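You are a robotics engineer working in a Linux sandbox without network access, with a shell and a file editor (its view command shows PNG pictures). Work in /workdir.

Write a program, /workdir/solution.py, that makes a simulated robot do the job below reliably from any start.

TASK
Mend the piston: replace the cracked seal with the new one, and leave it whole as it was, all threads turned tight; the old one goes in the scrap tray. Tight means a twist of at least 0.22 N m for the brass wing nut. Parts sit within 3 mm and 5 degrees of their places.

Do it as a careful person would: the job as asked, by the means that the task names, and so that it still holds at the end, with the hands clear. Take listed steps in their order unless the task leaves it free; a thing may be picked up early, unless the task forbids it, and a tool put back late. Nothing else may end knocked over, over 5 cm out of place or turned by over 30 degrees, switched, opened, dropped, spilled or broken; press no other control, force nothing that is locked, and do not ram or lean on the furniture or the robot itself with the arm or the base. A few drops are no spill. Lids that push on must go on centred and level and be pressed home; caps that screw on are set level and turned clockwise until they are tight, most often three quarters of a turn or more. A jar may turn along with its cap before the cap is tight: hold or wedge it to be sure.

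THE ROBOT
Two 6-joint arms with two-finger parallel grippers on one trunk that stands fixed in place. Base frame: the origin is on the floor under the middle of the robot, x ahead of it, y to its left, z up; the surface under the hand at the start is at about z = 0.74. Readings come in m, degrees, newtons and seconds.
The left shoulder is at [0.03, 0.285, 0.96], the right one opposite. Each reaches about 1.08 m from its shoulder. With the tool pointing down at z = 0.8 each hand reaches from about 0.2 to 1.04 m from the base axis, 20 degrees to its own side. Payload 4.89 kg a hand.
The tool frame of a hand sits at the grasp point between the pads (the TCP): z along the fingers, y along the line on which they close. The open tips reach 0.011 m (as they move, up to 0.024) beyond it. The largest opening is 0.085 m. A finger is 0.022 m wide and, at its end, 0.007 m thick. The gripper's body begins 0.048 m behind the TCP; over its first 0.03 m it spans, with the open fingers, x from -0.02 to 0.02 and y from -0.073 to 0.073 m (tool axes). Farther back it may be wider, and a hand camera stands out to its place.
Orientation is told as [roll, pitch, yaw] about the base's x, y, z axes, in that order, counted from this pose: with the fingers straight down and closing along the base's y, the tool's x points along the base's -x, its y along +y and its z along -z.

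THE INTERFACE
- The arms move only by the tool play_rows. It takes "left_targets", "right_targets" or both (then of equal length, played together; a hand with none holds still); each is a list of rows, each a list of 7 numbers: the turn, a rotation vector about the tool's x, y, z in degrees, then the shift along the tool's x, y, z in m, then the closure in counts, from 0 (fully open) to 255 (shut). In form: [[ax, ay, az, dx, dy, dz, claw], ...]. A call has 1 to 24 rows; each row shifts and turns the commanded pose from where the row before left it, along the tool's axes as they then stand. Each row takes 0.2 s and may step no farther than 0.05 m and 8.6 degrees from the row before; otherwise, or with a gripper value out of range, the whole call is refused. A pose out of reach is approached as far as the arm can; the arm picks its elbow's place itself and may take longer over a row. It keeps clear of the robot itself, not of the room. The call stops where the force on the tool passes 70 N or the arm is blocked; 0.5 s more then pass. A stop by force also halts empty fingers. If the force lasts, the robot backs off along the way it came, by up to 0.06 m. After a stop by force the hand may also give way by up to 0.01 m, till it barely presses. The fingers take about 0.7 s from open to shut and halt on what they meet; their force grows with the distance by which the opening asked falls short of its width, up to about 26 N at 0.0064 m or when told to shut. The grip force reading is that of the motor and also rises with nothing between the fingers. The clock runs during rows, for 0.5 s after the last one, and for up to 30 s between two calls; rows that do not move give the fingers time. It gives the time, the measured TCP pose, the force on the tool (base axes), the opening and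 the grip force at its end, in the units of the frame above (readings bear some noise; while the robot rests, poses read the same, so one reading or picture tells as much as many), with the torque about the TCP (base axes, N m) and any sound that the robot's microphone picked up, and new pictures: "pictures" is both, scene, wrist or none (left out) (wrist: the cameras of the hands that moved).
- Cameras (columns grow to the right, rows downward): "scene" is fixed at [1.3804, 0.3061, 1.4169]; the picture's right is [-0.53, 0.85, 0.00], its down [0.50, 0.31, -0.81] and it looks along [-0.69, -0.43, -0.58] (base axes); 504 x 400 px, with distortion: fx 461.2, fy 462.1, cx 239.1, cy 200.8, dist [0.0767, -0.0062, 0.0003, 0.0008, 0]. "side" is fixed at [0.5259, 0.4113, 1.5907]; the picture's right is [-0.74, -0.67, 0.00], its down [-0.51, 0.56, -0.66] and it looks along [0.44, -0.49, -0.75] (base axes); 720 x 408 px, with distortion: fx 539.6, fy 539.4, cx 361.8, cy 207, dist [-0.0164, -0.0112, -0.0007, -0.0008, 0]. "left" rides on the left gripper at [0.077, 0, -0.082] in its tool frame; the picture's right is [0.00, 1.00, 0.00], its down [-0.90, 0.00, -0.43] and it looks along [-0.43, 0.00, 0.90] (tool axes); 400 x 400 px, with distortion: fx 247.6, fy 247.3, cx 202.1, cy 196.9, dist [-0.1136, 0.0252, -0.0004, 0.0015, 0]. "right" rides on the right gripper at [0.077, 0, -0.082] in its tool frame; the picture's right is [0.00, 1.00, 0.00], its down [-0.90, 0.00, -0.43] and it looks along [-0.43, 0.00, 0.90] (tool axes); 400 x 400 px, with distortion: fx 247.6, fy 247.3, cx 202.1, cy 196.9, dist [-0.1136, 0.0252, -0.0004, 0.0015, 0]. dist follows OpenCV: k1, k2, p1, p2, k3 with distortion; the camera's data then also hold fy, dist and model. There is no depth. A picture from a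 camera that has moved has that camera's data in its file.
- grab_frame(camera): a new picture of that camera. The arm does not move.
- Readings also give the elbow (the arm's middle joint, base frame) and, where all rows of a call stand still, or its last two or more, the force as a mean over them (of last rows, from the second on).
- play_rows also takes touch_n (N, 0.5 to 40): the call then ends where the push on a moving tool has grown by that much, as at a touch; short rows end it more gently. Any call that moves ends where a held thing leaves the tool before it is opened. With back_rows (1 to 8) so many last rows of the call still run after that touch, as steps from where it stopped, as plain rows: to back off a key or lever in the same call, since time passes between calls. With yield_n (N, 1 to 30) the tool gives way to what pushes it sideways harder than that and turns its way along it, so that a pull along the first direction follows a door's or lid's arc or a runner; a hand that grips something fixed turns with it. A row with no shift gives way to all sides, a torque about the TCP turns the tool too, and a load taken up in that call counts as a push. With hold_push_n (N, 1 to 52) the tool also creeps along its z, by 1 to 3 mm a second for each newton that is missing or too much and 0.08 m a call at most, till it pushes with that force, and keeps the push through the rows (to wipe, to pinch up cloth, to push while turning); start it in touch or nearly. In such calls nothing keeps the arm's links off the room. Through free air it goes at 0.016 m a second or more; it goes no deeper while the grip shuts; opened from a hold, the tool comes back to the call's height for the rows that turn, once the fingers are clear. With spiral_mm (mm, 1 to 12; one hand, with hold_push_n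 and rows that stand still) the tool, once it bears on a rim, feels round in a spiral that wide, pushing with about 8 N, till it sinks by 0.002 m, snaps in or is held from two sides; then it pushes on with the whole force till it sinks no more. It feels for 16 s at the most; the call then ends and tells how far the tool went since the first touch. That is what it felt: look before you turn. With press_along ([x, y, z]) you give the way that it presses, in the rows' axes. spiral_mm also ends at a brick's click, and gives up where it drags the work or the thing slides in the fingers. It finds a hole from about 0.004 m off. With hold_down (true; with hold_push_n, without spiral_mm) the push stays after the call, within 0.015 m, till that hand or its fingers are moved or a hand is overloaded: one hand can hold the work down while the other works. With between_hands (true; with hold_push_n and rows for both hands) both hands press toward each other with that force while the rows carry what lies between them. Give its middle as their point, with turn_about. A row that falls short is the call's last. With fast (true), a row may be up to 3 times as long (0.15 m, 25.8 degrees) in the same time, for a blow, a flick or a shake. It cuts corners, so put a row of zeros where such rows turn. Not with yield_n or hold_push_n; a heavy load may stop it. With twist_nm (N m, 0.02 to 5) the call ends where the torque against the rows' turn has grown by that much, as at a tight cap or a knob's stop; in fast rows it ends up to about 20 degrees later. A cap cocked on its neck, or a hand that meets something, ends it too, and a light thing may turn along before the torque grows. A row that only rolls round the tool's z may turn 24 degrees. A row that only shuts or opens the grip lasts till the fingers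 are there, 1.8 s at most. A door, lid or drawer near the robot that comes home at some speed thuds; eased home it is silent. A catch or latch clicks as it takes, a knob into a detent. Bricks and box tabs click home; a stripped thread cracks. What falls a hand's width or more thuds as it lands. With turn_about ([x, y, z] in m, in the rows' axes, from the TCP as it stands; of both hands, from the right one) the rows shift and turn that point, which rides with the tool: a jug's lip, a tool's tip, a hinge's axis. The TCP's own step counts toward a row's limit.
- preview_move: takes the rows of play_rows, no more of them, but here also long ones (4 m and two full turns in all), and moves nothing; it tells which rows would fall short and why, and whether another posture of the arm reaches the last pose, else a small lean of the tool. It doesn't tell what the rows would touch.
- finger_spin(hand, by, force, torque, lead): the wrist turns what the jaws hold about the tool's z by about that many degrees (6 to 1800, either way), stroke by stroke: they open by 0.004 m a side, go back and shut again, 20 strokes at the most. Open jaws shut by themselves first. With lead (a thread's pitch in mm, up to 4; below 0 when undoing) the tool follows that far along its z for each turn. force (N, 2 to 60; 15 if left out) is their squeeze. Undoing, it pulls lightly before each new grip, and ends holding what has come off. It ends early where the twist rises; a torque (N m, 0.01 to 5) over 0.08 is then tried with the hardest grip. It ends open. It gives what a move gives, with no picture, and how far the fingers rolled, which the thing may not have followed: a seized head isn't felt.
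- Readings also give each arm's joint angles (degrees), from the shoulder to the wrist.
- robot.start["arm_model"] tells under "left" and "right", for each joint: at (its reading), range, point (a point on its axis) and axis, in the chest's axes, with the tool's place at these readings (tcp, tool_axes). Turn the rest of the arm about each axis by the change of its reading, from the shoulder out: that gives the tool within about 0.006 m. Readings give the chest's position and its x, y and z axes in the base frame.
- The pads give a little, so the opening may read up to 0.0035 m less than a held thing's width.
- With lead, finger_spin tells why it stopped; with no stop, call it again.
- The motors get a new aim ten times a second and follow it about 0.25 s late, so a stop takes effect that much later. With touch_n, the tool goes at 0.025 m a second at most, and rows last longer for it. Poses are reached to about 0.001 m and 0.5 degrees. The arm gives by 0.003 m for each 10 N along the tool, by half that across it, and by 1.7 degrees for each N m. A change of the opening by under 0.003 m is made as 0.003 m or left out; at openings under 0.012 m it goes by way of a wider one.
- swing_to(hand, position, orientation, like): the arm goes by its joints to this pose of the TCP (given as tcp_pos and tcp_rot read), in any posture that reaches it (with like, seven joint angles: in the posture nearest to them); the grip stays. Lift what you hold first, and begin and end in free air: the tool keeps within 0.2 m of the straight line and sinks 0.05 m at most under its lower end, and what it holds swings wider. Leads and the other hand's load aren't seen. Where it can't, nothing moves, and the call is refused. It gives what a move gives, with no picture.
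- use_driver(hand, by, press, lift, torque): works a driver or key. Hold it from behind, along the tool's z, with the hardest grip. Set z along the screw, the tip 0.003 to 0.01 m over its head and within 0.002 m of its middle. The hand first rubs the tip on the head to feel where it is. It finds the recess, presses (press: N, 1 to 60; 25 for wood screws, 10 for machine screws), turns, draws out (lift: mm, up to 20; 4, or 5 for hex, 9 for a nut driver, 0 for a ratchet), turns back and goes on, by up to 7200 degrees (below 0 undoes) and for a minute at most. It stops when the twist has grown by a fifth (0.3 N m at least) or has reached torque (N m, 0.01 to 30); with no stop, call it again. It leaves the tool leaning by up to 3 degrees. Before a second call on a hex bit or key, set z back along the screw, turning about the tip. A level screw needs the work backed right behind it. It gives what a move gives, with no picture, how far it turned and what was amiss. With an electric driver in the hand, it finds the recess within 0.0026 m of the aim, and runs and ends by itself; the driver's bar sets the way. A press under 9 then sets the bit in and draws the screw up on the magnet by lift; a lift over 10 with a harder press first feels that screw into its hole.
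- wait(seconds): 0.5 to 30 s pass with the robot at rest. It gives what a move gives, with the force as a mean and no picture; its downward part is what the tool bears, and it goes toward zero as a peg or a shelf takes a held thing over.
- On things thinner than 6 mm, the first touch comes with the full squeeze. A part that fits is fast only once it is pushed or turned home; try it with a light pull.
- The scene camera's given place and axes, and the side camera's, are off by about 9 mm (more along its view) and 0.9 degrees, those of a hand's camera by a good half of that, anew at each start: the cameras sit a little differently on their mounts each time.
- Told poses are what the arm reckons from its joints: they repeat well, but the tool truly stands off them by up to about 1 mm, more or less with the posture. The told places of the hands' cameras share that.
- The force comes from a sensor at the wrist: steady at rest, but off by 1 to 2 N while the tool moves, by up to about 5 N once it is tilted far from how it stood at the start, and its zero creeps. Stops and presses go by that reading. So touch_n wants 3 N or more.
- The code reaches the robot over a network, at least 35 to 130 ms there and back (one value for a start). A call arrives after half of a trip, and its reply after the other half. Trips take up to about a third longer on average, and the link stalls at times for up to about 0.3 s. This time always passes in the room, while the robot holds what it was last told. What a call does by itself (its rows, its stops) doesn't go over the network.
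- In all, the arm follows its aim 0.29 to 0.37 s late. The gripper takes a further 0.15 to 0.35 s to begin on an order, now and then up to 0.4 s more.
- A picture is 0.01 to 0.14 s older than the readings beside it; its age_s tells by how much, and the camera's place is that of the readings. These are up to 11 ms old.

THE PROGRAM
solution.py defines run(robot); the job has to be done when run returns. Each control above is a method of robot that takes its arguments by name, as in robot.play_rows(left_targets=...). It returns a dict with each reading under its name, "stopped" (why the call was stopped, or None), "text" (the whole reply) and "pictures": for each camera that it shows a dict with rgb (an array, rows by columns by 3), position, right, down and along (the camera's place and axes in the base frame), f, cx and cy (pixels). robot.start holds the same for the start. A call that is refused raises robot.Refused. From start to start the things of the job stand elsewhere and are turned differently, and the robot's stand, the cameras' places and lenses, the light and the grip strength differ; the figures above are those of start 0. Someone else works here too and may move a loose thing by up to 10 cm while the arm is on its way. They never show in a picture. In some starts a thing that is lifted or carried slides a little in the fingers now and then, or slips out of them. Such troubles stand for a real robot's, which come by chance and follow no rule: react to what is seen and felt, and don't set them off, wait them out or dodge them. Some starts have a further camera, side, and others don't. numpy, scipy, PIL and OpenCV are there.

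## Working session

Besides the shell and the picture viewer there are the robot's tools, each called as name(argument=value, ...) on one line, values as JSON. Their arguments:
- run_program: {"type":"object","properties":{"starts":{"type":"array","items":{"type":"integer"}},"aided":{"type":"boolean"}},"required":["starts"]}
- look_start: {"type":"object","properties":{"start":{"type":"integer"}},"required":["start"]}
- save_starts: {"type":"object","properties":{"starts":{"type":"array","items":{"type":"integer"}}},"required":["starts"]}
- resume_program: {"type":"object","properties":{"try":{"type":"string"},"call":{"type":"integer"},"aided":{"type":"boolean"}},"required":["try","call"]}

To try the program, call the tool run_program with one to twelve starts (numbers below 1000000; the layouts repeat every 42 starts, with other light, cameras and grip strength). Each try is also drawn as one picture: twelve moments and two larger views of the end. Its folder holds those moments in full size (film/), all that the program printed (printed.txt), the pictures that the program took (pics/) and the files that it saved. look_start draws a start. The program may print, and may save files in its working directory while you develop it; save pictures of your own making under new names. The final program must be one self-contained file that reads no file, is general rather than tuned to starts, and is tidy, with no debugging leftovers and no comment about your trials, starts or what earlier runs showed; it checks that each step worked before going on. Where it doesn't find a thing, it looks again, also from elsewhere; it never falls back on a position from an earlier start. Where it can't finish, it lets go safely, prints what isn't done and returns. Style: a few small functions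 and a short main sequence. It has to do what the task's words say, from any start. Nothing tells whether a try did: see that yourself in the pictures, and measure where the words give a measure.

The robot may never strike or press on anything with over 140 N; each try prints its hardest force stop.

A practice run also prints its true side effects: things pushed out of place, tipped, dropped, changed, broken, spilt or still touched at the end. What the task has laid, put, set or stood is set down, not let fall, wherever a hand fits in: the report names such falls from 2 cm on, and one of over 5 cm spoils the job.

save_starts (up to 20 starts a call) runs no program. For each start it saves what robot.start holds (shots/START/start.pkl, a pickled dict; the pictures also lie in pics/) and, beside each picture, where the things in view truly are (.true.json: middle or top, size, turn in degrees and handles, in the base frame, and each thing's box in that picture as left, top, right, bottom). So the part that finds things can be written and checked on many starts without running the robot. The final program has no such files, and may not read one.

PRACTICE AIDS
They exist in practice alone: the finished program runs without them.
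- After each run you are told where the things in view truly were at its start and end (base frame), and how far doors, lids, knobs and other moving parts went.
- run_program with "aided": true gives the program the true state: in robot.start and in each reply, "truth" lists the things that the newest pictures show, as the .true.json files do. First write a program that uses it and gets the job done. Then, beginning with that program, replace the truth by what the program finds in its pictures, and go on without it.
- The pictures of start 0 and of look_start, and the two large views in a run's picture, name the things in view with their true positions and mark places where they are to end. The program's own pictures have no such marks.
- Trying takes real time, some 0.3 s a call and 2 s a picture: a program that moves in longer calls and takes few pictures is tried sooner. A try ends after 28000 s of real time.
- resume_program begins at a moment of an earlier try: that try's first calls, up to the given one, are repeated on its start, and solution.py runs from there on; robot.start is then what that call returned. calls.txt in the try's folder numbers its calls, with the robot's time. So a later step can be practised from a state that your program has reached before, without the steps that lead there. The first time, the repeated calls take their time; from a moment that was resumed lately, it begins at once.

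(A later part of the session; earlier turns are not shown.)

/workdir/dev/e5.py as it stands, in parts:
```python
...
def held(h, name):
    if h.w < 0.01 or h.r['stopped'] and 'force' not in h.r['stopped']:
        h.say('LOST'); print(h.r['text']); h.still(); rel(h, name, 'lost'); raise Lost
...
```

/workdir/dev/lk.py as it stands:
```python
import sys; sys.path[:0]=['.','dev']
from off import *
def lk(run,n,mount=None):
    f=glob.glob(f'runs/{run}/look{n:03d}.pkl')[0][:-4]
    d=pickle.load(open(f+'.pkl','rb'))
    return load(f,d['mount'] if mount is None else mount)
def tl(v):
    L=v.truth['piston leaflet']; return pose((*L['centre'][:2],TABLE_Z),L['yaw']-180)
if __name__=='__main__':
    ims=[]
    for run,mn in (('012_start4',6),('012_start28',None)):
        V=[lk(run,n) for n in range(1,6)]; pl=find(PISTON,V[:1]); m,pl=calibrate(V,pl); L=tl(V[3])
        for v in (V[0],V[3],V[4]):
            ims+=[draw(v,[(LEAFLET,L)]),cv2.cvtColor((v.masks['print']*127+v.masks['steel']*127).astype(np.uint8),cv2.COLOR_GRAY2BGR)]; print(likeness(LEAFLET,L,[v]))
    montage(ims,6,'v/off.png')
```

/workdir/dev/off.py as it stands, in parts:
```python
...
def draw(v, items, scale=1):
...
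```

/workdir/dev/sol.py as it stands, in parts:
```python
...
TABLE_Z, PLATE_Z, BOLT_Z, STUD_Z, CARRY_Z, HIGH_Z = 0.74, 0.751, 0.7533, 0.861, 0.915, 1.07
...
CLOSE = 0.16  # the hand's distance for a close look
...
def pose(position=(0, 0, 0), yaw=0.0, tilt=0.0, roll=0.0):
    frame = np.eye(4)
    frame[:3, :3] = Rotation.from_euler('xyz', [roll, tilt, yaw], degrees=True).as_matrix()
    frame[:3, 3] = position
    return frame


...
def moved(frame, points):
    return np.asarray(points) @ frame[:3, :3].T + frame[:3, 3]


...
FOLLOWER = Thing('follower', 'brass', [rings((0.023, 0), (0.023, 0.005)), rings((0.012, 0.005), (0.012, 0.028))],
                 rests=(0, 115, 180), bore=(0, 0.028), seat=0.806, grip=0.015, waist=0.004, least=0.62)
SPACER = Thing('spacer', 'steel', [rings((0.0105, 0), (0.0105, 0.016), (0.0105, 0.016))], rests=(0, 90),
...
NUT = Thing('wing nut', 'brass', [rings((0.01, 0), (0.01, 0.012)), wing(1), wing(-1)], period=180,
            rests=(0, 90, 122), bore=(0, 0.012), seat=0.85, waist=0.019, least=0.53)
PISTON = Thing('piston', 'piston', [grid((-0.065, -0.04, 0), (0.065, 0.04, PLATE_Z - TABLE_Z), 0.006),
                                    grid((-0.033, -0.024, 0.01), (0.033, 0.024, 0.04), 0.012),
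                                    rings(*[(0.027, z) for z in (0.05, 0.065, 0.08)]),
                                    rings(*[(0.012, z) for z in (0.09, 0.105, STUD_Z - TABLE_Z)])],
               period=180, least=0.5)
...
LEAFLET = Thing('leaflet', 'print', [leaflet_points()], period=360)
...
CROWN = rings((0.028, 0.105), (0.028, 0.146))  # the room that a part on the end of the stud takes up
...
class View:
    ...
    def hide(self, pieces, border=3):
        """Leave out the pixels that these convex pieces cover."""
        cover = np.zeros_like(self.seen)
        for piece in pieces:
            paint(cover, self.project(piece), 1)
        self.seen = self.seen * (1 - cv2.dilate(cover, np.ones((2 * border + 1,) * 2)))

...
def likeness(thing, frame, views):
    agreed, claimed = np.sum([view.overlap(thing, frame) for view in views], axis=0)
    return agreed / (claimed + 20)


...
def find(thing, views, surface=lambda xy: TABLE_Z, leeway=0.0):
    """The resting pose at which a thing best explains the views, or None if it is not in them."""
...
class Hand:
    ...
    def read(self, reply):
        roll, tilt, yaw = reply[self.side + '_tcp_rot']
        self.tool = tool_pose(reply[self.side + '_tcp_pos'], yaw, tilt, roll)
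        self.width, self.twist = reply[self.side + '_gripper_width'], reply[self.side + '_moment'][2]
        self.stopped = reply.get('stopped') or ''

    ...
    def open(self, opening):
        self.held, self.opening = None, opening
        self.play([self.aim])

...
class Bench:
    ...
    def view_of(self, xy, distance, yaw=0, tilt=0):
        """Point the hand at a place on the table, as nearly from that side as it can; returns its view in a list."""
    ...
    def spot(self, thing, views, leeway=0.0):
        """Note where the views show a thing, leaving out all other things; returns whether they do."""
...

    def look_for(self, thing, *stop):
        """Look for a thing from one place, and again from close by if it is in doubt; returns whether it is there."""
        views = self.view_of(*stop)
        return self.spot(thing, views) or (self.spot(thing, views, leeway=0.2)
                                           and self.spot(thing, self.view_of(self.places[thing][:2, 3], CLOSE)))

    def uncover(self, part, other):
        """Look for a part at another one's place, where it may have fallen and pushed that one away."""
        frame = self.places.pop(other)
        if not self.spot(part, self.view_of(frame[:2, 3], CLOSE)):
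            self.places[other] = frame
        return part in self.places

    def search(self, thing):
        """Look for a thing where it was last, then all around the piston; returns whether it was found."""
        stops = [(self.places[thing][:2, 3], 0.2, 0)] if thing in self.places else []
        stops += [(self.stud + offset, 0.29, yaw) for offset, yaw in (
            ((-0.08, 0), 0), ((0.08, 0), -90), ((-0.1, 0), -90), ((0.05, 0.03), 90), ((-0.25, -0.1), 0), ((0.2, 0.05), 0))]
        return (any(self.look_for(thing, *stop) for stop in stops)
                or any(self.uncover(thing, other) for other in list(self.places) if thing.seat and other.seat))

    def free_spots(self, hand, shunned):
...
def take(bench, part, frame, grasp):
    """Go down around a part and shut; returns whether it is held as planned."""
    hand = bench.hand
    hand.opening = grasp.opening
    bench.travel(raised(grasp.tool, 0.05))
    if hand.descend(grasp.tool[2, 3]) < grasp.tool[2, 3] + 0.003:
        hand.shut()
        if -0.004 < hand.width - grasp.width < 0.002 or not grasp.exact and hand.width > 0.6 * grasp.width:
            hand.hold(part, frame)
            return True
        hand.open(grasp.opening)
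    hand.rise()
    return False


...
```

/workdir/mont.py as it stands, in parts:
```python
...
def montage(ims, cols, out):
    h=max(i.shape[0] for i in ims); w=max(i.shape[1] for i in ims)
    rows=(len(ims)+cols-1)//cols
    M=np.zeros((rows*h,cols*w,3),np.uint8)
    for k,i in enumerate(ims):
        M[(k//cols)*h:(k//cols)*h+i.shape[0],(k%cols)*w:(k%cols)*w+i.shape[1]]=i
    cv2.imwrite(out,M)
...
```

```bash
cd /workdir && cat > dev/lk19.py <<'E'
from lk import *
import time
def V(n):
    v=lk('023_start117',n)
    v.hide([moved(pose((0.8306,-0.0598,TABLE_Z)),p) for p in PISTON.pieces[1:]+[CROWN]]+[moved(pose((0.7893, -0.3561, TABLE_Z), 17),LEAFLET.points)])
    return v
def d(t,fr,vs): return fr is not None and ('%.2f'%likeness(t,fr,vs),np.round(moved(fr,(0,0,0.014))*1000),round(np.degrees(np.arctan2(fr[1,0],fr[0,0]))),round(np.degrees(np.arccos(fr[2,2]))))
ims=[]
for ns in ((2,10,18),(2,3,15),(7,10),(2,18),(4,10,18),(2,),(10,),(18,)):
    t0=time.time()
    vs=[V(n) for n in ns]
    F=find(FOLLOWER,vs,leeway=0.5); out=[ns,d(FOLLOWER,F,vs)]
    for it in range(2):
        ws=[copy(v) for v in vs]
        for w in ws: w.hide([moved(F,p) for p in FOLLOWER.pieces],1)
        N=find(NUT,ws,leeway=0.5); out+=['N',d(NUT,N,ws)]
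        ws=[copy(v) for v in vs]
        for w in ws: w.hide([moved(N,p) for p in NUT.pieces],1)
        F=find(FOLLOWER,ws,leeway=0.5); out+=['F',d(FOLLOWER,F,ws)]
    print(*out,'%.1fs'%(time.time()-t0))
    if len(ns)==3: ims+=[draw(v,[(FOLLOWER,F),(NUT,N)],1) for v in vs]
montage(ims,3,'v/off.png')
E
python3 dev/lk19.py
```

```text
(2, 10, 18) ('0.74', array([ 768., -182.,  757.]), -7, 115) N ('0.73', array([ 747., -180.,  754.]), 109, 0) F ('0.87', array([ 768., -182.,  757.]), -8, 115) N ('0.74', array([ 747., -180.,  754.]), 109, 0) F ('0.87', array([ 768., -182.,  757.]), -9, 115) 3.7s
(2, 3, 15) ('0.73', array([ 768., -182.,  757.]), -7, 115) N ('0.68', array([ 746., -180.,  754.]), 108, 0) F ('0.74', array([ 774., -177.,  757.]), 102, 115) N ('0.65', array([ 746., -180.,  754.]), 108, 0) F ('0.74', array([ 774., -177.,  757.]), 102, 115) 3.5s
(7, 10) ('0.60', array([ 762., -179.,  757.]), 117, 115) N ('0.52', array([ 770., -187.,  754.]), 33, 0) F ('0.57', array([ 753., -177.,  757.]), -21, 115) N ('0.59', array([ 772., -183.,  747.]), -140, 122) F ('0.62', array([ 753., -178.,  757.]), -22, 115) 2.6s
(2, 18) ('0.79', array([ 767., -182.,  757.]), -10, 115) N ('0.76', array([ 747., -180.,  754.]), 109, 0) F ('0.91', array([ 767., -182.,  757.]), -9, 115) N ('0.75', array([ 747., -180.,  754.]), 109, 0) F ('0.91', array([ 767., -182.,  757.]), -8, 115) 2.1s
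(4, 10, 18) ('0.71', array([ 768., -182.,  757.]), -8, 115) N ('0.78', array([ 746., -180.,  754.]), 109, 0) F ('0.87', array([ 768., -182.,  757.]), -8, 115) N ('0.78', array([ 746., -180.,  754.]), 109, 0) F ('0.87', array([ 768., -182.,  757.]), -8, 115) 3.8s
(2,) ('0.65', array([ 761., -175.,  757.]), 131, 115) N ('0.62', array([ 777., -185.,  747.]), 32, 122) F ('0.64', array([ 760., -174.,  757.]), 135, 115) N ('0.62', array([ 776., -186.,  747.]), 31, 122) F ('0.64', array([ 760., -175.,  757.]), 134, 115) 1.2s
(10,) ('0.63', array([ 765., -183.,  757.]), 140, 115) N ('0.62', array([ 749., -180.,  754.]), 116, 0) F ('0.79', array([ 767., -184.,  757.]), -7, 115) N ('0.68', array([ 747., -180.,  754.]), 109, 0) F ('0.82', array([ 767., -184.,  757.]), -6, 115) 1.4s
(18,) ('0.85', array([ 767., -182.,  757.]), -9, 115) N ('0.78', array([ 747., -182.,  750.]), -71, 90) F ('0.92', array([ 767., -182.,  757.]), -9, 115) N ('0.79', array([ 747., -182.,  750.]), -71, 90) F ('0.92', array([ 767., -182.,  757.]), -9, 115) 1.4s
```

```bash
cd /workdir && sed -i 's/waist=0.004, least=0.62)/waist=0.004, least=0.7)/' dev/sol.py && python3 - <<'E'
s=open('dev/sol.py').read()
a=s.index("    def look_for(self, thing, *stop):"); b=s.index("    def search(self, thing):")
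s=s[:a]+'''    def neighbours(self, thing, xy):
        """The other loose parts that were last seen close to a place."""
        return [other for other, frame in self.places.items()
                if other.seat and other is not thing and np.linalg.norm(frame[:2, 3] - xy) < 0.06]

    def examine(self, thing, xy):
        """Look closely from three sides for a thing, and anew for the parts that it may have pushed away there."""
        views = [view for yaw in (0, 90, -90) for view in self.view_of(xy, CLOSE, yaw)]
        former = {other: self.places.pop(other) for other in self.neighbours(thing, xy)}
        if not self.spot(thing, views):
            self.places.update(former)
            return False
        for other in former:
            self.spot(other, views)
        return True

    def look_for(self, thing, *stop):
        """Look for a thing from one place, and examine it if it is in doubt; returns whether it is there."""
        views = self.view_of(*stop)
        if self.spot(thing, views) and not (thing.seat and self.neighbours(thing, self.places[thing][:2, 3])):
            return True
        return self.spot(thing, views, leeway=0.2) and self.examine(thing, self.places[thing][:2, 3])

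'''+s[b:]
s=s.replace('''        return (any(self.look_for(thing, *stop) for stop in stops)
                or any(self.uncover(thing, other) for other in list(self.places) if thing.seat and other.seat))
''','''        heaps = [frame[:2, 3] for other, frame in self.places.items() if other.seat and thing.seat]
        return any(self.look_for(thing, *stop) for stop in stops) or any(self.examine(thing, xy) for xy in heaps)
''')
open('dev/sol.py','w').write(s)
E
cat dev/sol.py dev/wrap.py dev/e13.py > solution.py
```

```text
(no output)
```

resume_program(try="020_start117", call=167, aided=true)

```text
start 117: the program crashed; ended at 555 s after 128 calls; force stops 0; side effects: none; picture: runs/024_start117/film.png
truly, at the start (base frame, m): new seal middle [0.718, 0.021, 0.749], turned 165.0 degrees; brass follower middle [0.83, -0.06, 0.82], turned 180.0 degrees; steel spacer middle [0.83, -0.06, 0.842], turned 180.0 degrees; brass wing nut middle [0.83, -0.06, 0.862], turned 180.0 degrees; cracked seal middle [0.83, -0.06, 0.811], turned 180.0 degrees; scrap top [1.01, -0.04, 0.744], turned 180.0 degrees; piston leaflet middle [0.79, -0.357, 0.873], turned -163.0 degrees
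truly, at the end (base frame, m): new seal middle [0.83, -0.06, 0.811], turned 165.0 degrees; brass follower middle [0.75, -0.14, 0.757], turned 174.0 degrees; steel spacer middle [0.679, -0.089, 0.748], turned -178.0 degrees; brass wing nut middle [0.744, -0.188, 0.752], turned -64.0 degrees; cracked seal middle [1.009, -0.039, 0.753], turned 90.0 degrees; scrap top [1.01, -0.04, 0.744], turned 180.0 degrees; piston leaflet middle [0.79, -0.357, 0.873], turned -163.0 degrees; scrap tray middle [1.01, -0.04, 0.754], turned 180.0 degrees
True ['piston', 'post', 'leaflet', 'scrap tray', 'spacer', 'cracked seal', 'follower', 'wing nut']
Traceback (most recent call last):
  File "solution.py", line 1151, in run
    refit(bench, FOLLOWER); refit(bench, SPACER); fetch(bench, NUT); print('done')
    ~~~~~^^^^^^^^^^^^^^^^^
  File "solution.py", line 1121, in inner
    r = fn(*a, **k)
  File "solution.py", line 1032, in refit
    fetch(bench, part)
    ~~~~~^^^^^^^^^^^^^
  File "solution.py", line 1121, in inner
    r = fn(*a, **k)
  File "solution.py", line 817, in fetch
    raise Failure(f'the {part.name} does not let itself be picked up')
<run_path>.Failure: the follower does not let itself be picked up
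```

```bash
cd /workdir && cut -c1-200 runs/024_start117/log.txt | head -130
```

```text
 323.1 c1  play r 6  [751.1 -59.9 1030.0] [-0.0 -0.1] e [0.5 -0.1 0.0] F [-0.1 -0.1 -0.1] Mz 0.00 w 85.3 q4 51 
 323.1 c2  look 1
 323.1 c2  NOT SEEN follower ([0.768, -0.181, 0.757], 118)
 323.1 c2  SPOT follower 0.65 [758.0 -172.0 754.0] tilt 180 yaw 0 ('err [-10.0 9.0 -3.0]', 118, -178.0)
 325.7 c3  play r 7  [758.2 -172.2 899.8] [0.0 0.0] e [0.2 -0.2 -0.2] F [-0.1 -0.7 0.5] Mz 0.02 w 85.3 q4 74 
 325.7 c4  look 2
 329.6 c5  play r 15  [758.1 -171.9 899.6] [90.2 0.0] e [0.1 0.1 -0.4] F [0.1 -0.2 0.4] Mz 0.01 w 85.3 q4 74 
 329.6 c6  look 3
 336.7 c8  play r 27  [758.2 -171.7 899.9] [-89.9 -0.2] e [0.2 0.3 -0.1] F [0.0 -0.3 0.3] Mz 0.03 w 85.3 q4 73 
 336.7 c9  look 4
 336.7 c9  NOT SEEN follower ([0.768, -0.181, 0.757], 118)
 339.7 c10  play r 8  [911.1 -159.0 1012.4] [-89.8 19.9] e [0.5 -0.0 -0.1] F [1.1 1.3 -0.8] Mz 0.08 w 85.3 q4 16 
 339.7 c11  look 5
 339.7 c11  NOT SEEN follower ([0.768, -0.181, 0.757], 118)
 339.7 c11  SPOT follower 0.74 [760.0 -173.4 757.0] tilt 115 yaw -111 ('err [-8.0 7.6 0.0]', 118, -178.0)
 344.5 c12  play r 17  [771.8 -177.7 899.9] [0.2 0.0] e [-0.1 0.2 -0.1] F [-0.2 -0.3 0.1] Mz 0.02 w 85.3 q4 71 
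 344.5 c13  look 6
 348.6 c14  play r 16  [772.1 -177.9 899.6] [90.1 0.1] e [0.2 -0.0 -0.4] F [-0.4 -0.5 0.0] Mz 0.03 w 85.3 q4 71 
 348.6 c15  look 7
 355.9 c17  play r 28  [772.1 -178.2 900.0] [-90.1 0.0] e [0.2 -0.3 0.0] F [-0.1 -0.6 0.0] Mz 0.02 w 85.3 q4 71 
 355.9 c18  look 8
 355.9 c18  SPOT follower 0.70 [767.3 -182.5 757.0] tilt 115 yaw -5 ('err [-0.7 -1.5 0.0]', 118, -178.0)
 355.9 c18  SPOT wing nut 0.39 [746.8 -179.5 752.2] tilt 0 yaw 110 ('err [1.8 0.5 0.2]', 0, -71.0)
 355.9 c18  >> refit follower
 355.9 c18    >> fetch follower
 355.9 c18      >> pick_up follower
 363.0 c19        play r 20  [768.5 -173.9 848.9] [25.4 0.0] e [0.5 -0.4 -0.2] F [-0.1 -0.8 0.4] Mz 0.02 w 85.3 q4 74 
 363.0 c20        look 9
 363.0 c20        SPOT follower 0.60 [766.0 -183.5 757.0] tilt 115 yaw -7 ('err [-2.0 -2.5 0.0]', 118, -178.0)
 363.0 c20        >> take follower
 365.6 c21          play r 2  [767.6 -174.9 823.6] [22.9 0.1] e [0.5 -0.4 -0.5] F [-0.1 -0.4 0.5] Mz 0.02 w 79.2 q4 76 
 368.6 c22          play r 12 {'touch_n': 4} [767.5 -174.9 774.2] [22.9 0.1] e [0.4 -0.4 0.1] F [0.1 -0.5 0.4] Mz 0.03 w 79.2 q4 77 
 370.9 c23          play r 1  [767.4 -174.4 775.6] [22.9 -0.1] e [0.3 0.1 1.5] F [-1.2 -1.3 4.5] Mz 0.03 w 27.9 q4 77 
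 373.0 c24          play r 1  [767.3 -174.4 775.6] [22.8 -0.1] e [0.2 0.1 1.5] F [-0.1 -1.1 0.1] Mz 0.01 w 79.6 q4 77 
 375.3 c25          play r 8  [767.0 -174.6 914.6] [22.8 -0.1] e [-0.1 -0.1 -0.4] F [-0.4 -0.3 -0.3] Mz 0.01 w 79.2 q4 71 
 375.3 c25          << take False
 375.3 c25      >> pick_up follower
 377.2 c26        play r 3  [767.5 -174.6 848.7] [22.8 -0.1] e [0.4 -0.1 -0.4] F [-0.1 -0.4 0.3] Mz 0.01 w 85.3 q4 75 
 377.2 c27        look 10
 377.2 c27        NOT SEEN follower ([0.767, -0.184, 0.757], 118)
 379.9 c28      play r 8  [751.3 -59.9 1030.0] [0.0 0.0] e [0.7 -0.1 0.0] F [-0.2 -0.9 -0.2] Mz 0.03 w 85.3 q4 51 
 379.9 c29      look 11
 379.9 c29      SPOT follower 0.67 [772.4 -181.2 757.0] tilt 115 yaw 57 ('err [5.4 2.8 0.0]', 118, -175.0)
 379.9 c29      SPOT follower 0.67 [772.4 -181.2 757.0] tilt 115 yaw 57 ('err [5.4 2.8 0.0]', 118, -175.0)
 382.4 c30      play r 7  [761.7 -174.3 899.7] [0.1 0.0] e [-0.2 -0.1 -0.3] F [-0.1 -0.8 0.5] Mz 0.02 w 85.3 q4 73 
 382.4 c31      look 12
 386.5 c32      play r 16  [762.0 -174.2 899.4] [89.9 -0.1] e [0.1 -0.0 -0.6] F [-0.3 -0.9 0.0] Mz 0.04 w 85.3 q4 73 
 386.5 c33      look 13
 393.8 c35      play r 28  [761.9 -174.1 899.3] [-89.7 0.2] e [0.0 0.1 -0.7] F [-0.2 -0.6 0.1] Mz 0.02 w 85.3 q4 73 
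 393.8 c36      look 14
 393.8 c36      NOT SEEN follower ([0.767, -0.184, 0.757], 118)
 396.8 c37      play r 8  [911.2 -158.8 1011.8] [-90.0 20.0] e [0.6 0.2 -0.7] F [1.3 0.9 -1.0] Mz 0.07 w 85.3 q4 15 
 396.8 c38      look 15
 396.8 c38      SPOT follower 0.74 [766.9 -183.7 757.0] tilt 115 yaw 7 ('err [-0.1 0.3 0.0]', 118, -175.0)
 396.8 c38      SPOT follower 0.74 [766.9 -183.7 757.0] tilt 115 yaw 7 ('err [-0.1 0.3 0.0]', 118, -175.0)
 401.4 c39      play r 17  [765.8 -171.1 899.7] [0.1 0.0] e [0.5 -0.0 -0.3] F [-0.3 -0.7 0.5] Mz -0.01 w 85.3 q4 72 
 401.4 c40      look 16
 405.4 c41      play r 15  [765.7 -170.7 899.7] [90.0 0.0] e [0.4 0.4 -0.3] F [-0.2 -0.7 0.2] Mz 0.02 w 85.3 q4 72 
 405.4 c42      look 17
 412.7 c44      play r 28  [766.1 -171.6 899.8] [-90.0 -0.2] e [0.8 -0.5 -0.2] F [0.1 -0.7 0.3] Mz 0.01 w 85.3 q4 72 
 412.7 c45      look 18
 412.7 c45      SPOT follower 0.71 [766.9 -184.9 757.0] tilt 115 yaw 13 ('err [-0.1 -0.9 0.0]', 118, -175.0)
 412.7 c45      SPOT wing nut 0.36 [744.8 -187.1 752.2] tilt 0 yaw 116 ('err [0.8 0.9 0.2]', 0, -64.0)
 412.7 c45      >> pick_up follower
 420.7 c46        play r 22  [763.3 -177.0 848.9] [28.2 -9.9] e [0.4 0.1 0.2] F [-0.1 -0.1 0.3] Mz 0.04 w 85.3 q4 85 
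 420.7 c47        look 19
 420.7 c47        SPOT follower 0.55 [763.0 -181.2 757.0] tilt 115 yaw -144 ('err [-4.0 2.8 0.0]', 118, -175.0)
 420.7 c47      >> pick_up follower
 423.8 c48        play r 8  [766.4 -188.9 848.6] [6.0 -10.0] e [0.3 -0.2 -0.3] F [-0.5 -0.1 0.4] Mz 0.01 w 85.3 q4 85 
 423.8 c49        look 20
 423.8 c49        SPOT follower 0.61 [774.0 -178.8 754.0] tilt 0 yaw 0 ('err [7.0 5.2 -3.0]', 118, -175.0)
 423.8 c49      >> pick_up follower
 425.5 c50        play r 4  [773.9 -178.9 853.4] [15.2 -0.1] e [-0.1 -0.1 -0.4] F [-0.6 -0.8 -0.2] Mz 0.00 w 85.3 q4 74 
 425.5 c51        look 21
 425.5 c51        SPOT follower 0.60 [772.9 -178.7 754.0] tilt 0 yaw 0 ('err [5.9 5.3 -3.0]', 118, -175.0)
 425.5 c51        >> take follower
 426.9 c52          play r 2  [772.8 -178.5 828.9] [15.2 0.3] e [-0.1 0.2 0.1] F [0.0 -1.0 0.2] Mz 0.01 w 50.4 q4 74 
 429.9 c53          play r 12 {'touch_n': 4} [773.3 -178.7 778.3] [15.2 0.3] e [0.4 0.0 -0.5] F [-0.3 -0.9 0.5] Mz 0.03 w 50.4 q4 76 
 431.9 c54          play r 1  [773.6 -178.6 781.3] [15.2 0.0] e [0.8 0.1 2.5] F [0.5 -0.2 5.0] Mz 0.02 w 31.9 q4 76 
 433.6 c55          play r 1  [773.4 -178.7 781.6] [15.2 0.0] e [0.6 0.0 2.8] F [0.1 -0.4 -0.1] Mz 0.03 w 50.0 q4 76 
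 435.7 c56          play r 7  [773.0 -178.7 915.0] [15.2 0.1] e [0.2 0.0 0.0] F [0.4 -0.9 -0.1] Mz 0.00 w 50.0 q4 70 
 435.7 c56          << take False
 435.7 c56      >> pick_up follower
 437.0 c57        play r 3  [773.3 -178.6 853.6] [15.2 0.1] e [0.4 0.1 -0.2] F [-0.1 -0.7 0.1] Mz 0.00 w 85.3 q4 73 
 437.0 c58        look 22
 437.0 c58        SPOT follower 0.61 [770.8 -175.2 754.0] tilt 0 yaw 0 ('err [5.8 4.8 -3.0]', 118, -173.0)
 437.0 c58        >> take follower
 438.4 c59          play r 2  [771.1 -175.0 828.6] [15.2 0.1] e [0.3 0.2 -0.2] F [-0.1 -1.0 0.6] Mz 0.00 w 50.0 q4 75 
 441.5 c60          play r 12 {'touch_n': 4} [770.7 -175.6 778.3] [15.2 0.1] e [-0.1 -0.4 -0.5] F [0.0 -0.6 0.5] Mz 0.01 w 50.0 q4 76 
 443.4 c61          play r 1  [771.1 -174.8 781.2] [15.3 -0.0] e [0.3 0.4 2.4] F [-1.6 -1.6 5.3] Mz 0.05 w 31.9 q4 76 
 445.2 c62          play r 1  [771.3 -174.3 780.9] [15.3 -0.1] e [0.5 0.9 2.1] F [-0.2 -0.9 0.4] Mz 0.03 w 50.0 q4 76 
 447.3 c63          play r 7  [771.0 -175.3 914.9] [15.3 0.2] e [0.2 -0.1 -0.1] F [-0.1 -0.3 0.2] Mz -0.01 w 50.0 q4 70 
 447.3 c63          << take False
 447.3 c63      >> pick_up follower
 448.6 c64        play r 3  [771.4 -175.3 853.6] [15.3 0.2] e [0.6 -0.1 -0.2] F [0.0 -0.5 0.2] Mz 0.02 w 85.3 q4 73 
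 448.6 c65        look 23
 448.6 c65        SPOT follower 0.63 [769.5 -171.0 754.0] tilt 0 yaw 0 ('err [5.5 5.0 -3.0]', 118, -173.0)
 448.6 c65        >> take follower
 449.9 c66          play r 2  [769.9 -171.4 828.3] [15.3 0.2] e [0.4 -0.4 -0.5] F [0.2 -0.4 0.5] Mz 0.01 w 50.0 q4 74 
 453.0 c67          play r 12 {'touch_n': 4} [769.7 -171.1 778.3] [15.3 0.2] e [0.2 -0.1 -0.5] F [-0.1 -0.5 0.6] Mz 0.02 w 50.0 q4 76 
 454.5 c68          play r 1  [770.4 -170.8 781.3] [15.3 0.1] e [1.0 0.2 2.5] F [-0.9 0.0 5.1] Mz 0.02 w 31.9 q4 76 
 456.5 c69          play r 1  [770.7 -170.6 781.5] [15.3 0.0] e [1.3 0.4 2.7] F [-0.2 -0.6 -0.1] Mz -0.01 w 50.0 q4 76 
 458.6 c70          play r 7  [770.0 -170.9 915.1] [15.0 0.1] e [0.6 0.1 0.1] F [0.1 -0.5 -0.1] Mz 0.00 w 50.0 q4 70 
 458.6 c70          << take False
 458.6 c70      >> pick_up follower
 459.9 c71        play r 3  [769.9 -170.9 853.2] [15.0 0.2] e [0.4 0.1 -0.6] F [-0.1 -0.8 0.3] Mz 0.02 w 84.8 q4 73 
 459.9 c72        look 24
 459.9 c72        SPOT follower 0.61 [768.7 -167.6 754.0] tilt 0 yaw 0 ('err [5.7 5.4 -3.0]', 118, -174.0)
 459.9 c72        >> take follower
 461.2 c73          play r 2  [769.0 -167.7 828.6] [15.0 0.2] e [0.3 -0.1 -0.2] F [-0.2 -0.7 0.3] Mz 0.02 w 50.0 q4 74 
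 464.3 c74          play r 12 {'touch_n': 4} [769.1 -167.8 778.4] [15.0 0.2] e [0.3 -0.2 -0.4] F [0.1 -0.6 0.2] Mz 0.01 w 50.0 q4 76 
 465.8 c75          play r 1  [769.3 -167.3 781.6] [15.0 0.1] e [0.6 0.3 2.8] F [-1.1 1.0 5.1] Mz 0.01 w 31.9 q4 76 
 467.6 c76          play r 1  [769.4 -167.5 781.5] [15.1 0.0] e [0.7 0.1 2.7] F [0.0 -0.3 0.4] Mz 0.02 w 50.0 q4 76 
 469.6 c77          play r 7  [768.6 -167.9 914.3] [15.1 0.3] e [-0.1 -0.3 -0.7] F [-0.2 -0.6 -0.1] Mz 0.01 w 50.0 q4 70 
 469.6 c77          << take False
 469.6 c77      >> pick_up follower
 471.0 c78        play r 3  [768.7 -167.8 853.6] [15.1 0.3] e [-0.0 -0.2 -0.2] F [-0.2 -0.9 0.1] Mz 0.01 w 84.8 q4 73 
 471.0 c79        look 25
 471.0 c79        SPOT follower 0.60 [767.1 -164.1 754.0] tilt 0 yaw 0 ('err [5.1 4.9 -3.0]', 118, -173.0)
 471.0 c79        >> take follower
 472.4 c80          play r 2  [767.5 -164.0 828.2] [15.1 0.3] e [0.4 0.1 -0.6] F [0.0 -0.6 0.3] Mz 0.02 w 50.0 q4 74 
 475.4 c81          play r 12 {'touch_n': 4} [767.3 -164.7 779.2] [15.1 0.3] e [0.2 -0.6 0.4] F [0.2 -0.9 0.6] Mz 0.01 w 50.0 q4 76 
 476.9 c82          play r 1  [767.5 -163.9 781.5] [15.2 0.2] e [0.4 0.2 2.7] F [-1.6 0.2 6.0] Mz 0.03 w 31.5 q4 76 
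 478.7 c83          play r 1  [767.5 -164.4 781.1] [15.3 0.1] e [0.4 -0.3 2.3] F [0.0 -0.9 0.2] Mz 0.01 w 49.6 q4 76 
 480.8 c84          play r 7  [767.2 -164.5 914.6] [15.3 -0.1] e [0.1 -0.4 -0.4] F [0.1 -0.4 0.3] Mz 0.00 w 49.6 q4 70 
 480.8 c84          << take False
 480.8 c84      >> pick_up follower
 482.1 c85        play r 3  [767.4 -164.3 853.7] [15.3 -0.1] e [0.3 -0.2 -0.1] F [-0.3 -0.6 0.1] Mz 0.02 w 85.3 q4 74 
 482.1 c86        look 26
 482.1 c86        SPOT follower 0.60 [766.1 -161.1 754.0] tilt 0 yaw 0 ('err [5.1 4.9 -3.0]', 119, -174.0)
```

```bash
cd /workdir && sed -i 's/waist=0.004, least=0.7)/waist=0.004, least=0.65)/' dev/sol.py && python3 - <<'E'
s=open('dev/sol.py').read()
s=s.replace('''    """Go down around a part and shut; returns whether it is held as planned."""''','''    """Go down around a part and shut; returns whether it is held. Only a loose one may be held otherwise than planned."""''')
s=s.replace('''        if -0.004 < hand.width - grasp.width < 0.002 or not grasp.exact and hand.width > 0.6 * grasp.width:
''','''        grasp.exact = grasp.exact and -0.004 < hand.width - grasp.width < 0.002
        if grasp.exact or part in bench.places and hand.width > 0.003:
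''')
open('dev/sol.py','w').write(s)
E
cat dev/sol.py dev/wrap.py dev/e13.py > solution.py
```

```text
(no output)
```

resume_program(try="020_start117", call=167, aided=true)

```text
start 117: the program ran to its end; ended at 483 s after 79 calls; force stops 0; side effects: wp nut is still touched; picture: runs/025_start117/film.png
truly, at the start (base frame, m): new seal middle [0.718, 0.021, 0.749], turned 165.0 degrees; brass follower middle [0.83, -0.06, 0.82], turned 180.0 degrees; steel spacer middle [0.83, -0.06, 0.842], turned 180.0 degrees; brass wing nut middle [0.83, -0.06, 0.862], turned 180.0 degrees; cracked seal middle [0.83, -0.06, 0.811], turned 180.0 degrees; scrap top [1.01, -0.04, 0.744], turned 180.0 degrees; piston leaflet middle [0.79, -0.357, 0.873], turned -163.0 degrees
truly, at the end (base frame, m): new seal middle [0.83, -0.06, 0.811], turned 165.0 degrees; brass follower middle [0.829, -0.06, 0.82], turned -142.0 degrees; steel spacer middle [0.83, -0.061, 0.842], turned -178.0 degrees; brass wing nut middle [0.742, -0.195, 0.902], turned -56.0 degrees; cracked seal middle [1.009, -0.039, 0.753], turned 90.0 degrees; scrap top [1.01, -0.04, 0.744], turned 180.0 degrees; piston leaflet middle [0.79, -0.357, 0.873], turned -163.0 degrees; scrap tray middle [1.01, -0.04, 0.754], turned 180.0 degrees
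True ['piston', 'post', 'leaflet', 'scrap tray', 'spacer', 'cracked seal', 'follower', 'wing nut']
done
```

```bash
cd /workdir && grep -v "look [0-9]" runs/025_start117/log.txt | cut -c1-170 | head -110
```

```text
 323.1 c1  play r 6  [750.6 -59.9 1030.0] [-0.0 -0.1] e [0.0 -0.1 0.0] F [0.0 -0.5 0.2] Mz 0.01 w 85.3 q4 51 
 323.1 c2  NOT SEEN follower ([0.768, -0.181, 0.757], 118)
 323.1 c2  SPOT follower 0.65 [758.1 -172.6 754.0] tilt 180 yaw 0 ('err [-9.9 8.4 -3.0]', 118, -178.0)
 325.7 c3  play r 7  [758.6 -173.1 899.6] [0.0 -0.1] e [0.5 -0.5 -0.4] F [0.1 -0.6 0.5] Mz 0.02 w 85.3 q4 74 
 329.6 c5  play r 15  [758.8 -172.9 899.7] [89.9 -0.1] e [0.7 -0.3 -0.3] F [0.2 -0.3 0.2] Mz 0.01 w 85.3 q4 74 
 336.7 c8  play r 27  [758.5 -172.7 900.0] [-89.7 0.1] e [0.4 -0.1 0.0] F [0.0 -0.2 0.4] Mz 0.03 w 85.3 q4 74 
 336.7 c9  SPOT follower 0.70 [767.3 -182.5 757.0] tilt 115 yaw -4 ('err [-0.7 -1.5 0.0]', 118, -178.0)
 336.7 c9  SPOT wing nut 0.39 [747.1 -179.8 752.2] tilt 0 yaw 109 ('err [2.1 0.2 0.2]', 0, -71.0)
 336.7 c9  >> refit follower
 336.7 c9    >> fetch follower
 336.7 c9      >> pick_up follower
 344.0 c10        play r 21  [766.4 -174.3 848.7] [25.8 -9.7] e [0.5 0.1 -0.2] F [-0.4 -0.1 -0.2] Mz 0.03 w 85.3 q4 84 
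 344.0 c11        SPOT follower 0.56 [765.3 -184.1 757.0] tilt 115 yaw -9 ('err [-2.7 -3.1 0.0]', 118, -178.0)
 344.0 c11        >> take follower
 346.0 c12          play r 3  [766.4 -175.2 824.0] [21.1 0.1] e [-0.3 -0.1 -0.1] F [-0.1 -0.6 0.2] Mz 0.02 w 79.2 q4 76 
 349.1 c13          play r 12 {'touch_n': 4} [766.8 -175.2 774.1] [21.2 0.1] e [0.1 -0.0 0.0] F [0.2 -0.6 0.1] Mz 0.04 w 79.2 q4 77 
 350.7 c14          play r 1  [767.3 -175.5 773.7] [21.2 0.1] e [0.6 -0.3 -0.4] F [-0.2 -0.1 0.0] Mz 0.00 w 27.9 q4 77 stopped in row 1 (right hand): the held thing left 
 350.7 c14          << take True
 353.0 c15        play r 8  [766.7 -175.8 914.6] [21.2 0.1] e [-0.6 -0.3 -0.4] F [0.0 -0.5 -1.8] Mz -0.01 w 27.9 q4 71 
 353.0 c15      >> set_down
 360.3 c17        play r 26  [669.8 12.9 802.0] [105.1 69.9] e [0.2 0.3 -0.0] F [-4.0 -5.5 1.3] Mz 0.65 w 27.9 q4 35 
 362.9 c18        play r 10 {'touch_n': 4} [669.8 13.1 763.7] [105.1 69.9] e [0.3 0.4 6.7] F [-3.6 -5.6 2.9] Mz 0.67 w 27.9 q4 35 stopped in row 10 (right hand): the forc
 364.1 c19        play r 1  [669.8 13.1 763.7] [105.1 69.9] e [0.3 0.4 0.0] F [-3.9 -5.7 2.9] Mz 0.68 w 36.7 q4 35 
 366.4 c20        play r 8  [669.3 13.2 914.7] [105.1 69.8] e [-0.2 0.5 -0.3] F [-4.2 -5.2 2.4] Mz 0.66 w 36.7 q4 32 
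 366.4 c20        << set_down True
 366.4 c20      >> pick_up follower
 370.7 c21        play r 17  [675.7 2.5 849.1] [135.7 0.2] e [-0.2 -0.0 0.4] F [-0.2 -0.7 0.4] Mz 0.01 w 85.3 q4 75 
 370.7 c22        SPOT follower 0.80 [686.5 1.4 757.0] tilt 115 yaw 107 ('err [2.5 0.4 0.0]', 119, -49.0)
 370.7 c22        >> take follower
 377.7 c24          play r 26  [684.1 1.2 823.0] [16.7 29.8] e [-0.3 0.4 -0.2] F [0.8 -1.0 0.7] Mz -0.09 w 72.5 q4 34 
 380.6 c25          play r 11 {'touch_n': 4} [684.3 1.0 773.7] [16.7 29.8] e [-0.1 0.3 0.5] F [0.8 -1.2 0.4] Mz -0.07 w 72.5 q4 37 
 382.9 c26          play r 1  [684.3 0.9 773.8] [16.7 29.8] e [-0.0 0.2 0.6] F [0.8 -1.0 0.2] Mz -0.07 w 44.3 q4 37 
 382.9 c26          << take True
 385.2 c27        play r 8  [684.2 0.9 915.3] [16.7 29.8] e [-0.1 0.2 0.3] F [1.1 -1.4 -1.7] Mz -0.11 w 44.3 q4 23 
 385.2 c27      >> set_down
 389.9 c28        play r 17  [667.6 0.8 804.8] [-0.2 -40.1] e [0.3 0.6 -0.1] F [-2.2 -0.9 -1.1] Mz 0.08 w 44.3 q4 100 
 392.3 c29        play r 10 {'touch_n': 4} [667.8 0.8 770.9] [-0.2 -40.0] e [0.5 0.6 11.0] F [-2.6 -0.7 -1.4] Mz 0.08 w 44.3 q4 100 stopped in row 9 (right hand): the for
 393.6 c30        play r 1  [667.8 0.8 771.1] [-0.2 -40.0] e [0.5 0.6 0.2] F [-2.2 -0.8 0.3] Mz 0.07 w 54.0 q4 100 
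 395.9 c31        play r 8  [667.0 0.4 915.1] [-0.2 -40.0] e [-0.3 0.2 0.1] F [-2.1 -0.8 -0.3] Mz 0.05 w 54.0 q4 100 
 395.9 c31        << set_down True
 395.9 c31      >> pick_up follower
 398.4 c32        play r 9  [676.3 1.3 849.5] [-0.4 -0.2] e [-0.9 0.6 0.6] F [0.1 -0.4 0.4] Mz 0.02 w 84.8 q4 75 
 398.4 c33        SPOT follower 0.90 [672.0 1.1 754.0] tilt 0 yaw 0 ('err [2.0 0.1 0.0]', 0, -135.0)
 398.4 c33      >> pick_up follower
 399.8 c34        play r 2  [672.1 1.2 854.4] [0.1 -0.2] e [0.1 0.1 0.6] F [0.0 -0.8 -0.2] Mz -0.01 w 84.8 q4 76 
 399.8 c35        SPOT follower 0.90 [672.4 0.8 754.0] tilt 0 yaw 0 ('err [2.4 -0.2 0.0]', 0, -135.0)
 399.8 c35        >> take follower
 401.7 c36          play r 2  [672.2 1.2 828.9] [0.1 -0.2] e [-0.2 0.4 0.1] F [-0.1 -0.4 0.2] Mz 0.01 w 50.0 q4 77 
 404.6 c37          play r 11 {'touch_n': 4} [672.4 1.1 779.1] [0.1 -0.2] e [0.1 0.2 0.3] F [-0.1 -0.7 0.1] Mz 0.02 w 50.0 q4 78 
 406.1 c38          play r 1  [672.4 1.2 779.2] [0.1 -0.2] e [0.1 0.4 0.4] F [0.1 -0.5 0.2] Mz 0.02 w 23.1 q4 78 
 406.1 c38          << take True
 408.6 c40        play r 2  [671.7 0.9 872.5] [0.1 -0.2] e [0.1 0.0 -0.1] F [0.1 -0.7 0.2] Mz 0.02 w 0.0 q4 75 
 408.6 c40        play r 7  [671.7 0.9 872.5] [0.1 -0.2] e [-0.6 0.1 -42.5] F [0.1 -0.7 0.2] Mz 0.02 w 0.0 q4 75 
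 408.6 c40        SLIPPED in pick_up
 408.6 c40      SLIPPED in fetch
 411.0 c41    play r 8  [750.7 -60.4 1029.6] [0.1 -0.0] e [0.1 -0.6 -0.4] F [-0.1 -0.6 -0.5] Mz 0.01 w 84.8 q4 51 
 411.0 c42    SPOT follower 0.86 [673.2 -22.2 754.0] tilt 0 yaw 0 ('err [1.2 0.8 0.0]', 0, -144.0)
 411.0 c42    >> fetch follower
 411.0 c42      >> pick_up follower
 413.6 c43        play r 8  [673.4 -22.3 853.7] [0.1 -0.0] e [0.2 -0.1 -0.1] F [0.1 -0.7 0.4] Mz 0.01 w 84.8 q4 78 
 413.6 c44        SPOT follower 0.90 [673.7 -23.3 754.0] tilt 0 yaw 0 ('err [1.7 -0.3 0.0]', 0, -144.0)
 413.6 c44        >> take follower
 415.6 c45          play r 2  [673.8 -23.0 828.9] [0.1 -0.0] e [0.1 0.3 0.1] F [-0.3 -0.7 -0.2] Mz 0.01 w 50.0 q4 80 
 418.7 c46          play r 12 {'touch_n': 4} [673.5 -23.1 779.2] [0.1 -0.0] e [-0.2 0.2 0.4] F [0.0 -0.8 0.3] Mz 0.01 w 50.0 q4 81 
 420.2 c47          play r 1  [673.5 -23.0 779.3] [0.1 -0.0] e [-0.2 0.3 0.5] F [0.0 -0.1 0.3] Mz 0.02 w 23.9 q4 81 
 420.2 c47          << take True
 422.2 c48        play r 7  [673.0 -23.1 915.0] [0.1 -0.0] e [-0.7 0.2 0.0] F [-0.2 -0.6 -1.5] Mz 0.00 w 23.9 q4 75 
 422.2 c48    >> slide_on
 424.4 c49      play r 7  [830.6 -59.8 908.2] [0.2 0.0] e [0.2 0.0 -0.1] F [-0.1 -0.6 -1.6] Mz 0.00 w 23.9 q4 42 
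 427.8 c50      play r 15 {'touch_n': 4} [830.6 -60.2 848.2] [0.1 -0.0] e [0.2 -0.4 6.9] F [0.2 -0.6 -1.4] Mz 0.01 w 23.5 q4 46 stopped in row 15 (right hand): the force 
 429.1 c51      play r 1  [830.6 -60.2 848.3] [0.1 -0.0] e [0.2 -0.4 0.1] F [-0.1 -0.9 0.2] Mz 0.01 w 33.2 q4 46 
 430.6 c52      play r 4  [830.7 -60.1 915.7] [0.1 -0.0] e [0.3 -0.3 0.7] F [0.1 -0.4 -0.3] Mz 0.00 w 33.2 q4 41 
 430.6 c52      << slide_on True
 430.6 c52    >> seated follower
 432.0 c53      play r 2  [830.7 -60.1 915.8] [0.1 -0.0] e [0.1 -0.3 0.8] F [0.0 -0.2 -0.4] Mz 0.01 w 16.4 q4 41 
 435.5 c54      play r 14 {'touch_n': 8} [830.8 -60.1 858.7] [0.1 -0.0] e [0.2 -0.3 6.9] F [0.3 -0.4 1.1] Mz 0.03 w 16.4 q4 46 stopped in row 14 (right hand): the force o
 436.8 c55      play r 3  [830.5 -60.0 914.4] [0.1 -0.0] e [-0.1 -0.2 -0.6] F [-0.1 -0.2 -0.3] Mz 0.01 w 16.4 q4 41 
 436.8 c55      << seated True
 436.8 c55  >> refit spacer
 436.8 c55    >> fetch spacer
 436.8 c55      >> pick_up spacer
 439.4 c56        play r 9  [680.5 -90.7 839.6] [0.1 -0.1] e [0.5 -0.7 -1.2] F [-0.4 -0.4 0.4] Mz 0.03 w 85.3 q4 85 
 440.4 c57        play r 2  [680.0 -89.9 841.4] [0.1 -0.1] e [0.0 0.1 0.6] F [-0.2 -1.0 0.4] Mz 0.04 w 85.3 q4 85 
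 440.4 c58        SPOT spacer 0.87 [679.7 -89.0 748.0] tilt 0 yaw 0 ('err [0.7 -0.0 0.0]', 0, -178.0)
 440.4 c58        >> take spacer
 441.8 c59          play r 2  [679.5 -89.2 816.2] [0.1 -0.1] e [-0.2 -0.2 0.4] F [-0.4 -0.7 0.3] Mz 0.02 w 47.3 q4 86 
 444.6 c60          play r 11 {'touch_n': 4} [680.3 -89.3 765.7] [0.1 -0.1] e [0.6 -0.3 -0.1] F [-0.4 -0.7 0.9] Mz 0.00 w 47.3 q4 87 
 446.8 c61          play r 1  [680.2 -89.3 765.7] [0.1 -0.1] e [0.5 -0.3 -0.1] F [-0.2 -0.8 0.8] Mz 0.00 w 20.8 q4 87 
 446.8 c61          << take True
 449.0 c62        play r 8  [679.5 -89.1 915.6] [0.1 -0.1] e [-0.2 -0.1 0.6] F [-0.4 -0.5 -0.6] Mz 0.01 w 20.8 q4 81 
 449.0 c62    >> slide_on
 451.1 c63      play r 7  [831.1 -59.1 895.3] [0.2 -0.1] e [-0.0 0.7 0.6] F [0.1 -0.8 -0.3] Mz 0.02 w 20.8 q4 42 
 452.5 c64      play r 9 {'touch_n': 4} [831.5 -59.3 886.6] [0.1 -0.1] e [0.4 0.5 30.9] F [0.0 -0.5 0.2] Mz 0.01 w 20.8 q4 43 stopped in row 4 (right hand): the force on 
 460.1 c65      play r 3 {'hold_push_n': 5, 'spiral_mm': 5} [829.8 -61.0 860.0] [0.2 -0.4] e [-1.3 -1.2 -26.6] F [0.9 0.1 0.0] Mz 0.01 w 20.8 q4 47 the right tool went si
 461.2 c66      play r 2 {'touch_n': 4} [829.9 -61.0 860.0] [0.2 -0.4] e [0.1 0.0 4.3] F [0.3 -0.6 0.4] Mz 0.03 w 20.8 q4 47 stopped in row 2 (right hand): the force on t
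 462.4 c67      play r 1  [829.8 -61.0 860.0] [0.2 -0.4] e [0.0 0.0 0.0] F [0.1 -0.7 0.1] Mz 0.02 w 30.0 q4 47 
 463.7 c68      play r 3  [829.7 -61.0 914.7] [0.2 -0.7] e [-0.1 0.0 -0.3] F [0.0 -0.5 -0.1] Mz 0.00 w 30.0 q4 42 
 463.7 c68      << slide_on True
 463.7 c68    >> seated spacer
 464.8 c69      play r 2  [830.7 -60.4 914.6] [0.2 0.0] e [0.1 -0.6 -0.4] F [-0.1 -0.6 0.0] Mz 0.00 w 16.0 q4 41 
 467.6 c70      play r 11 {'touch_n': 8} [830.7 -59.9 874.5] [0.2 0.0] e [0.1 -0.1 6.7] F [-0.2 -0.8 1.5] Mz 0.02 w 16.0 q4 44 stopped in row 11 (right hand): the force o
 468.9 c71      play r 3  [830.7 -60.0 914.4] [0.2 0.0] e [0.1 -0.2 -0.6] F [0.2 -0.7 0.0] Mz 0.01 w 16.0 q4 41 
 468.9 c71      << seated True
 468.9 c71  >> fetch wing nut
 468.9 c71    >> pick_up wing nut
 472.5 c72      play r 14  [747.6 -180.0 840.7] [-70.5 0.0] e [0.5 -0.2 -0.1] F [-0.2 -0.5 0.3] Mz 0.01 w 85.3 q4 80 
 472.5 c73      SPOT wing nut 0.66 [742.7 -195.2 752.2] tilt 0 yaw 123 ('err [0.7 -0.2 0.2]', 0, -56.0)
 472.5 c73    >> pick_up wing nut
 474.2 c74      play r 3  [743.4 -195.4 840.4] [-57.3 0.0] e [0.7 -0.2 -0.4] F [0.0 -0.4 0.2] Mz 0.01 w 85.3 q4 82 
 474.2 c75      SPOT wing nut 0.69 [742.8 -195.5 752.2] tilt 0 yaw 123 ('err [0.8 -0.5 0.2]', 0, -56.0)
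```

```bash
cd /workdir && cp dev/sol.py dev/sol_v7.py && cat dev/sol.py dev/wrap.py > solution.py && awk 'length>120{print FILENAME": "FNR": "length}' dev/sol.py; python3 -m pyflakes dev/sol.py 2>&1 | head
```

```text
dev/sol.py: 534: 122
dev/sol.py: 581: 127
dev/sol.py: 614: 123
dev/sol.py: 735: 122
python3.13: No module named pyflakes
```

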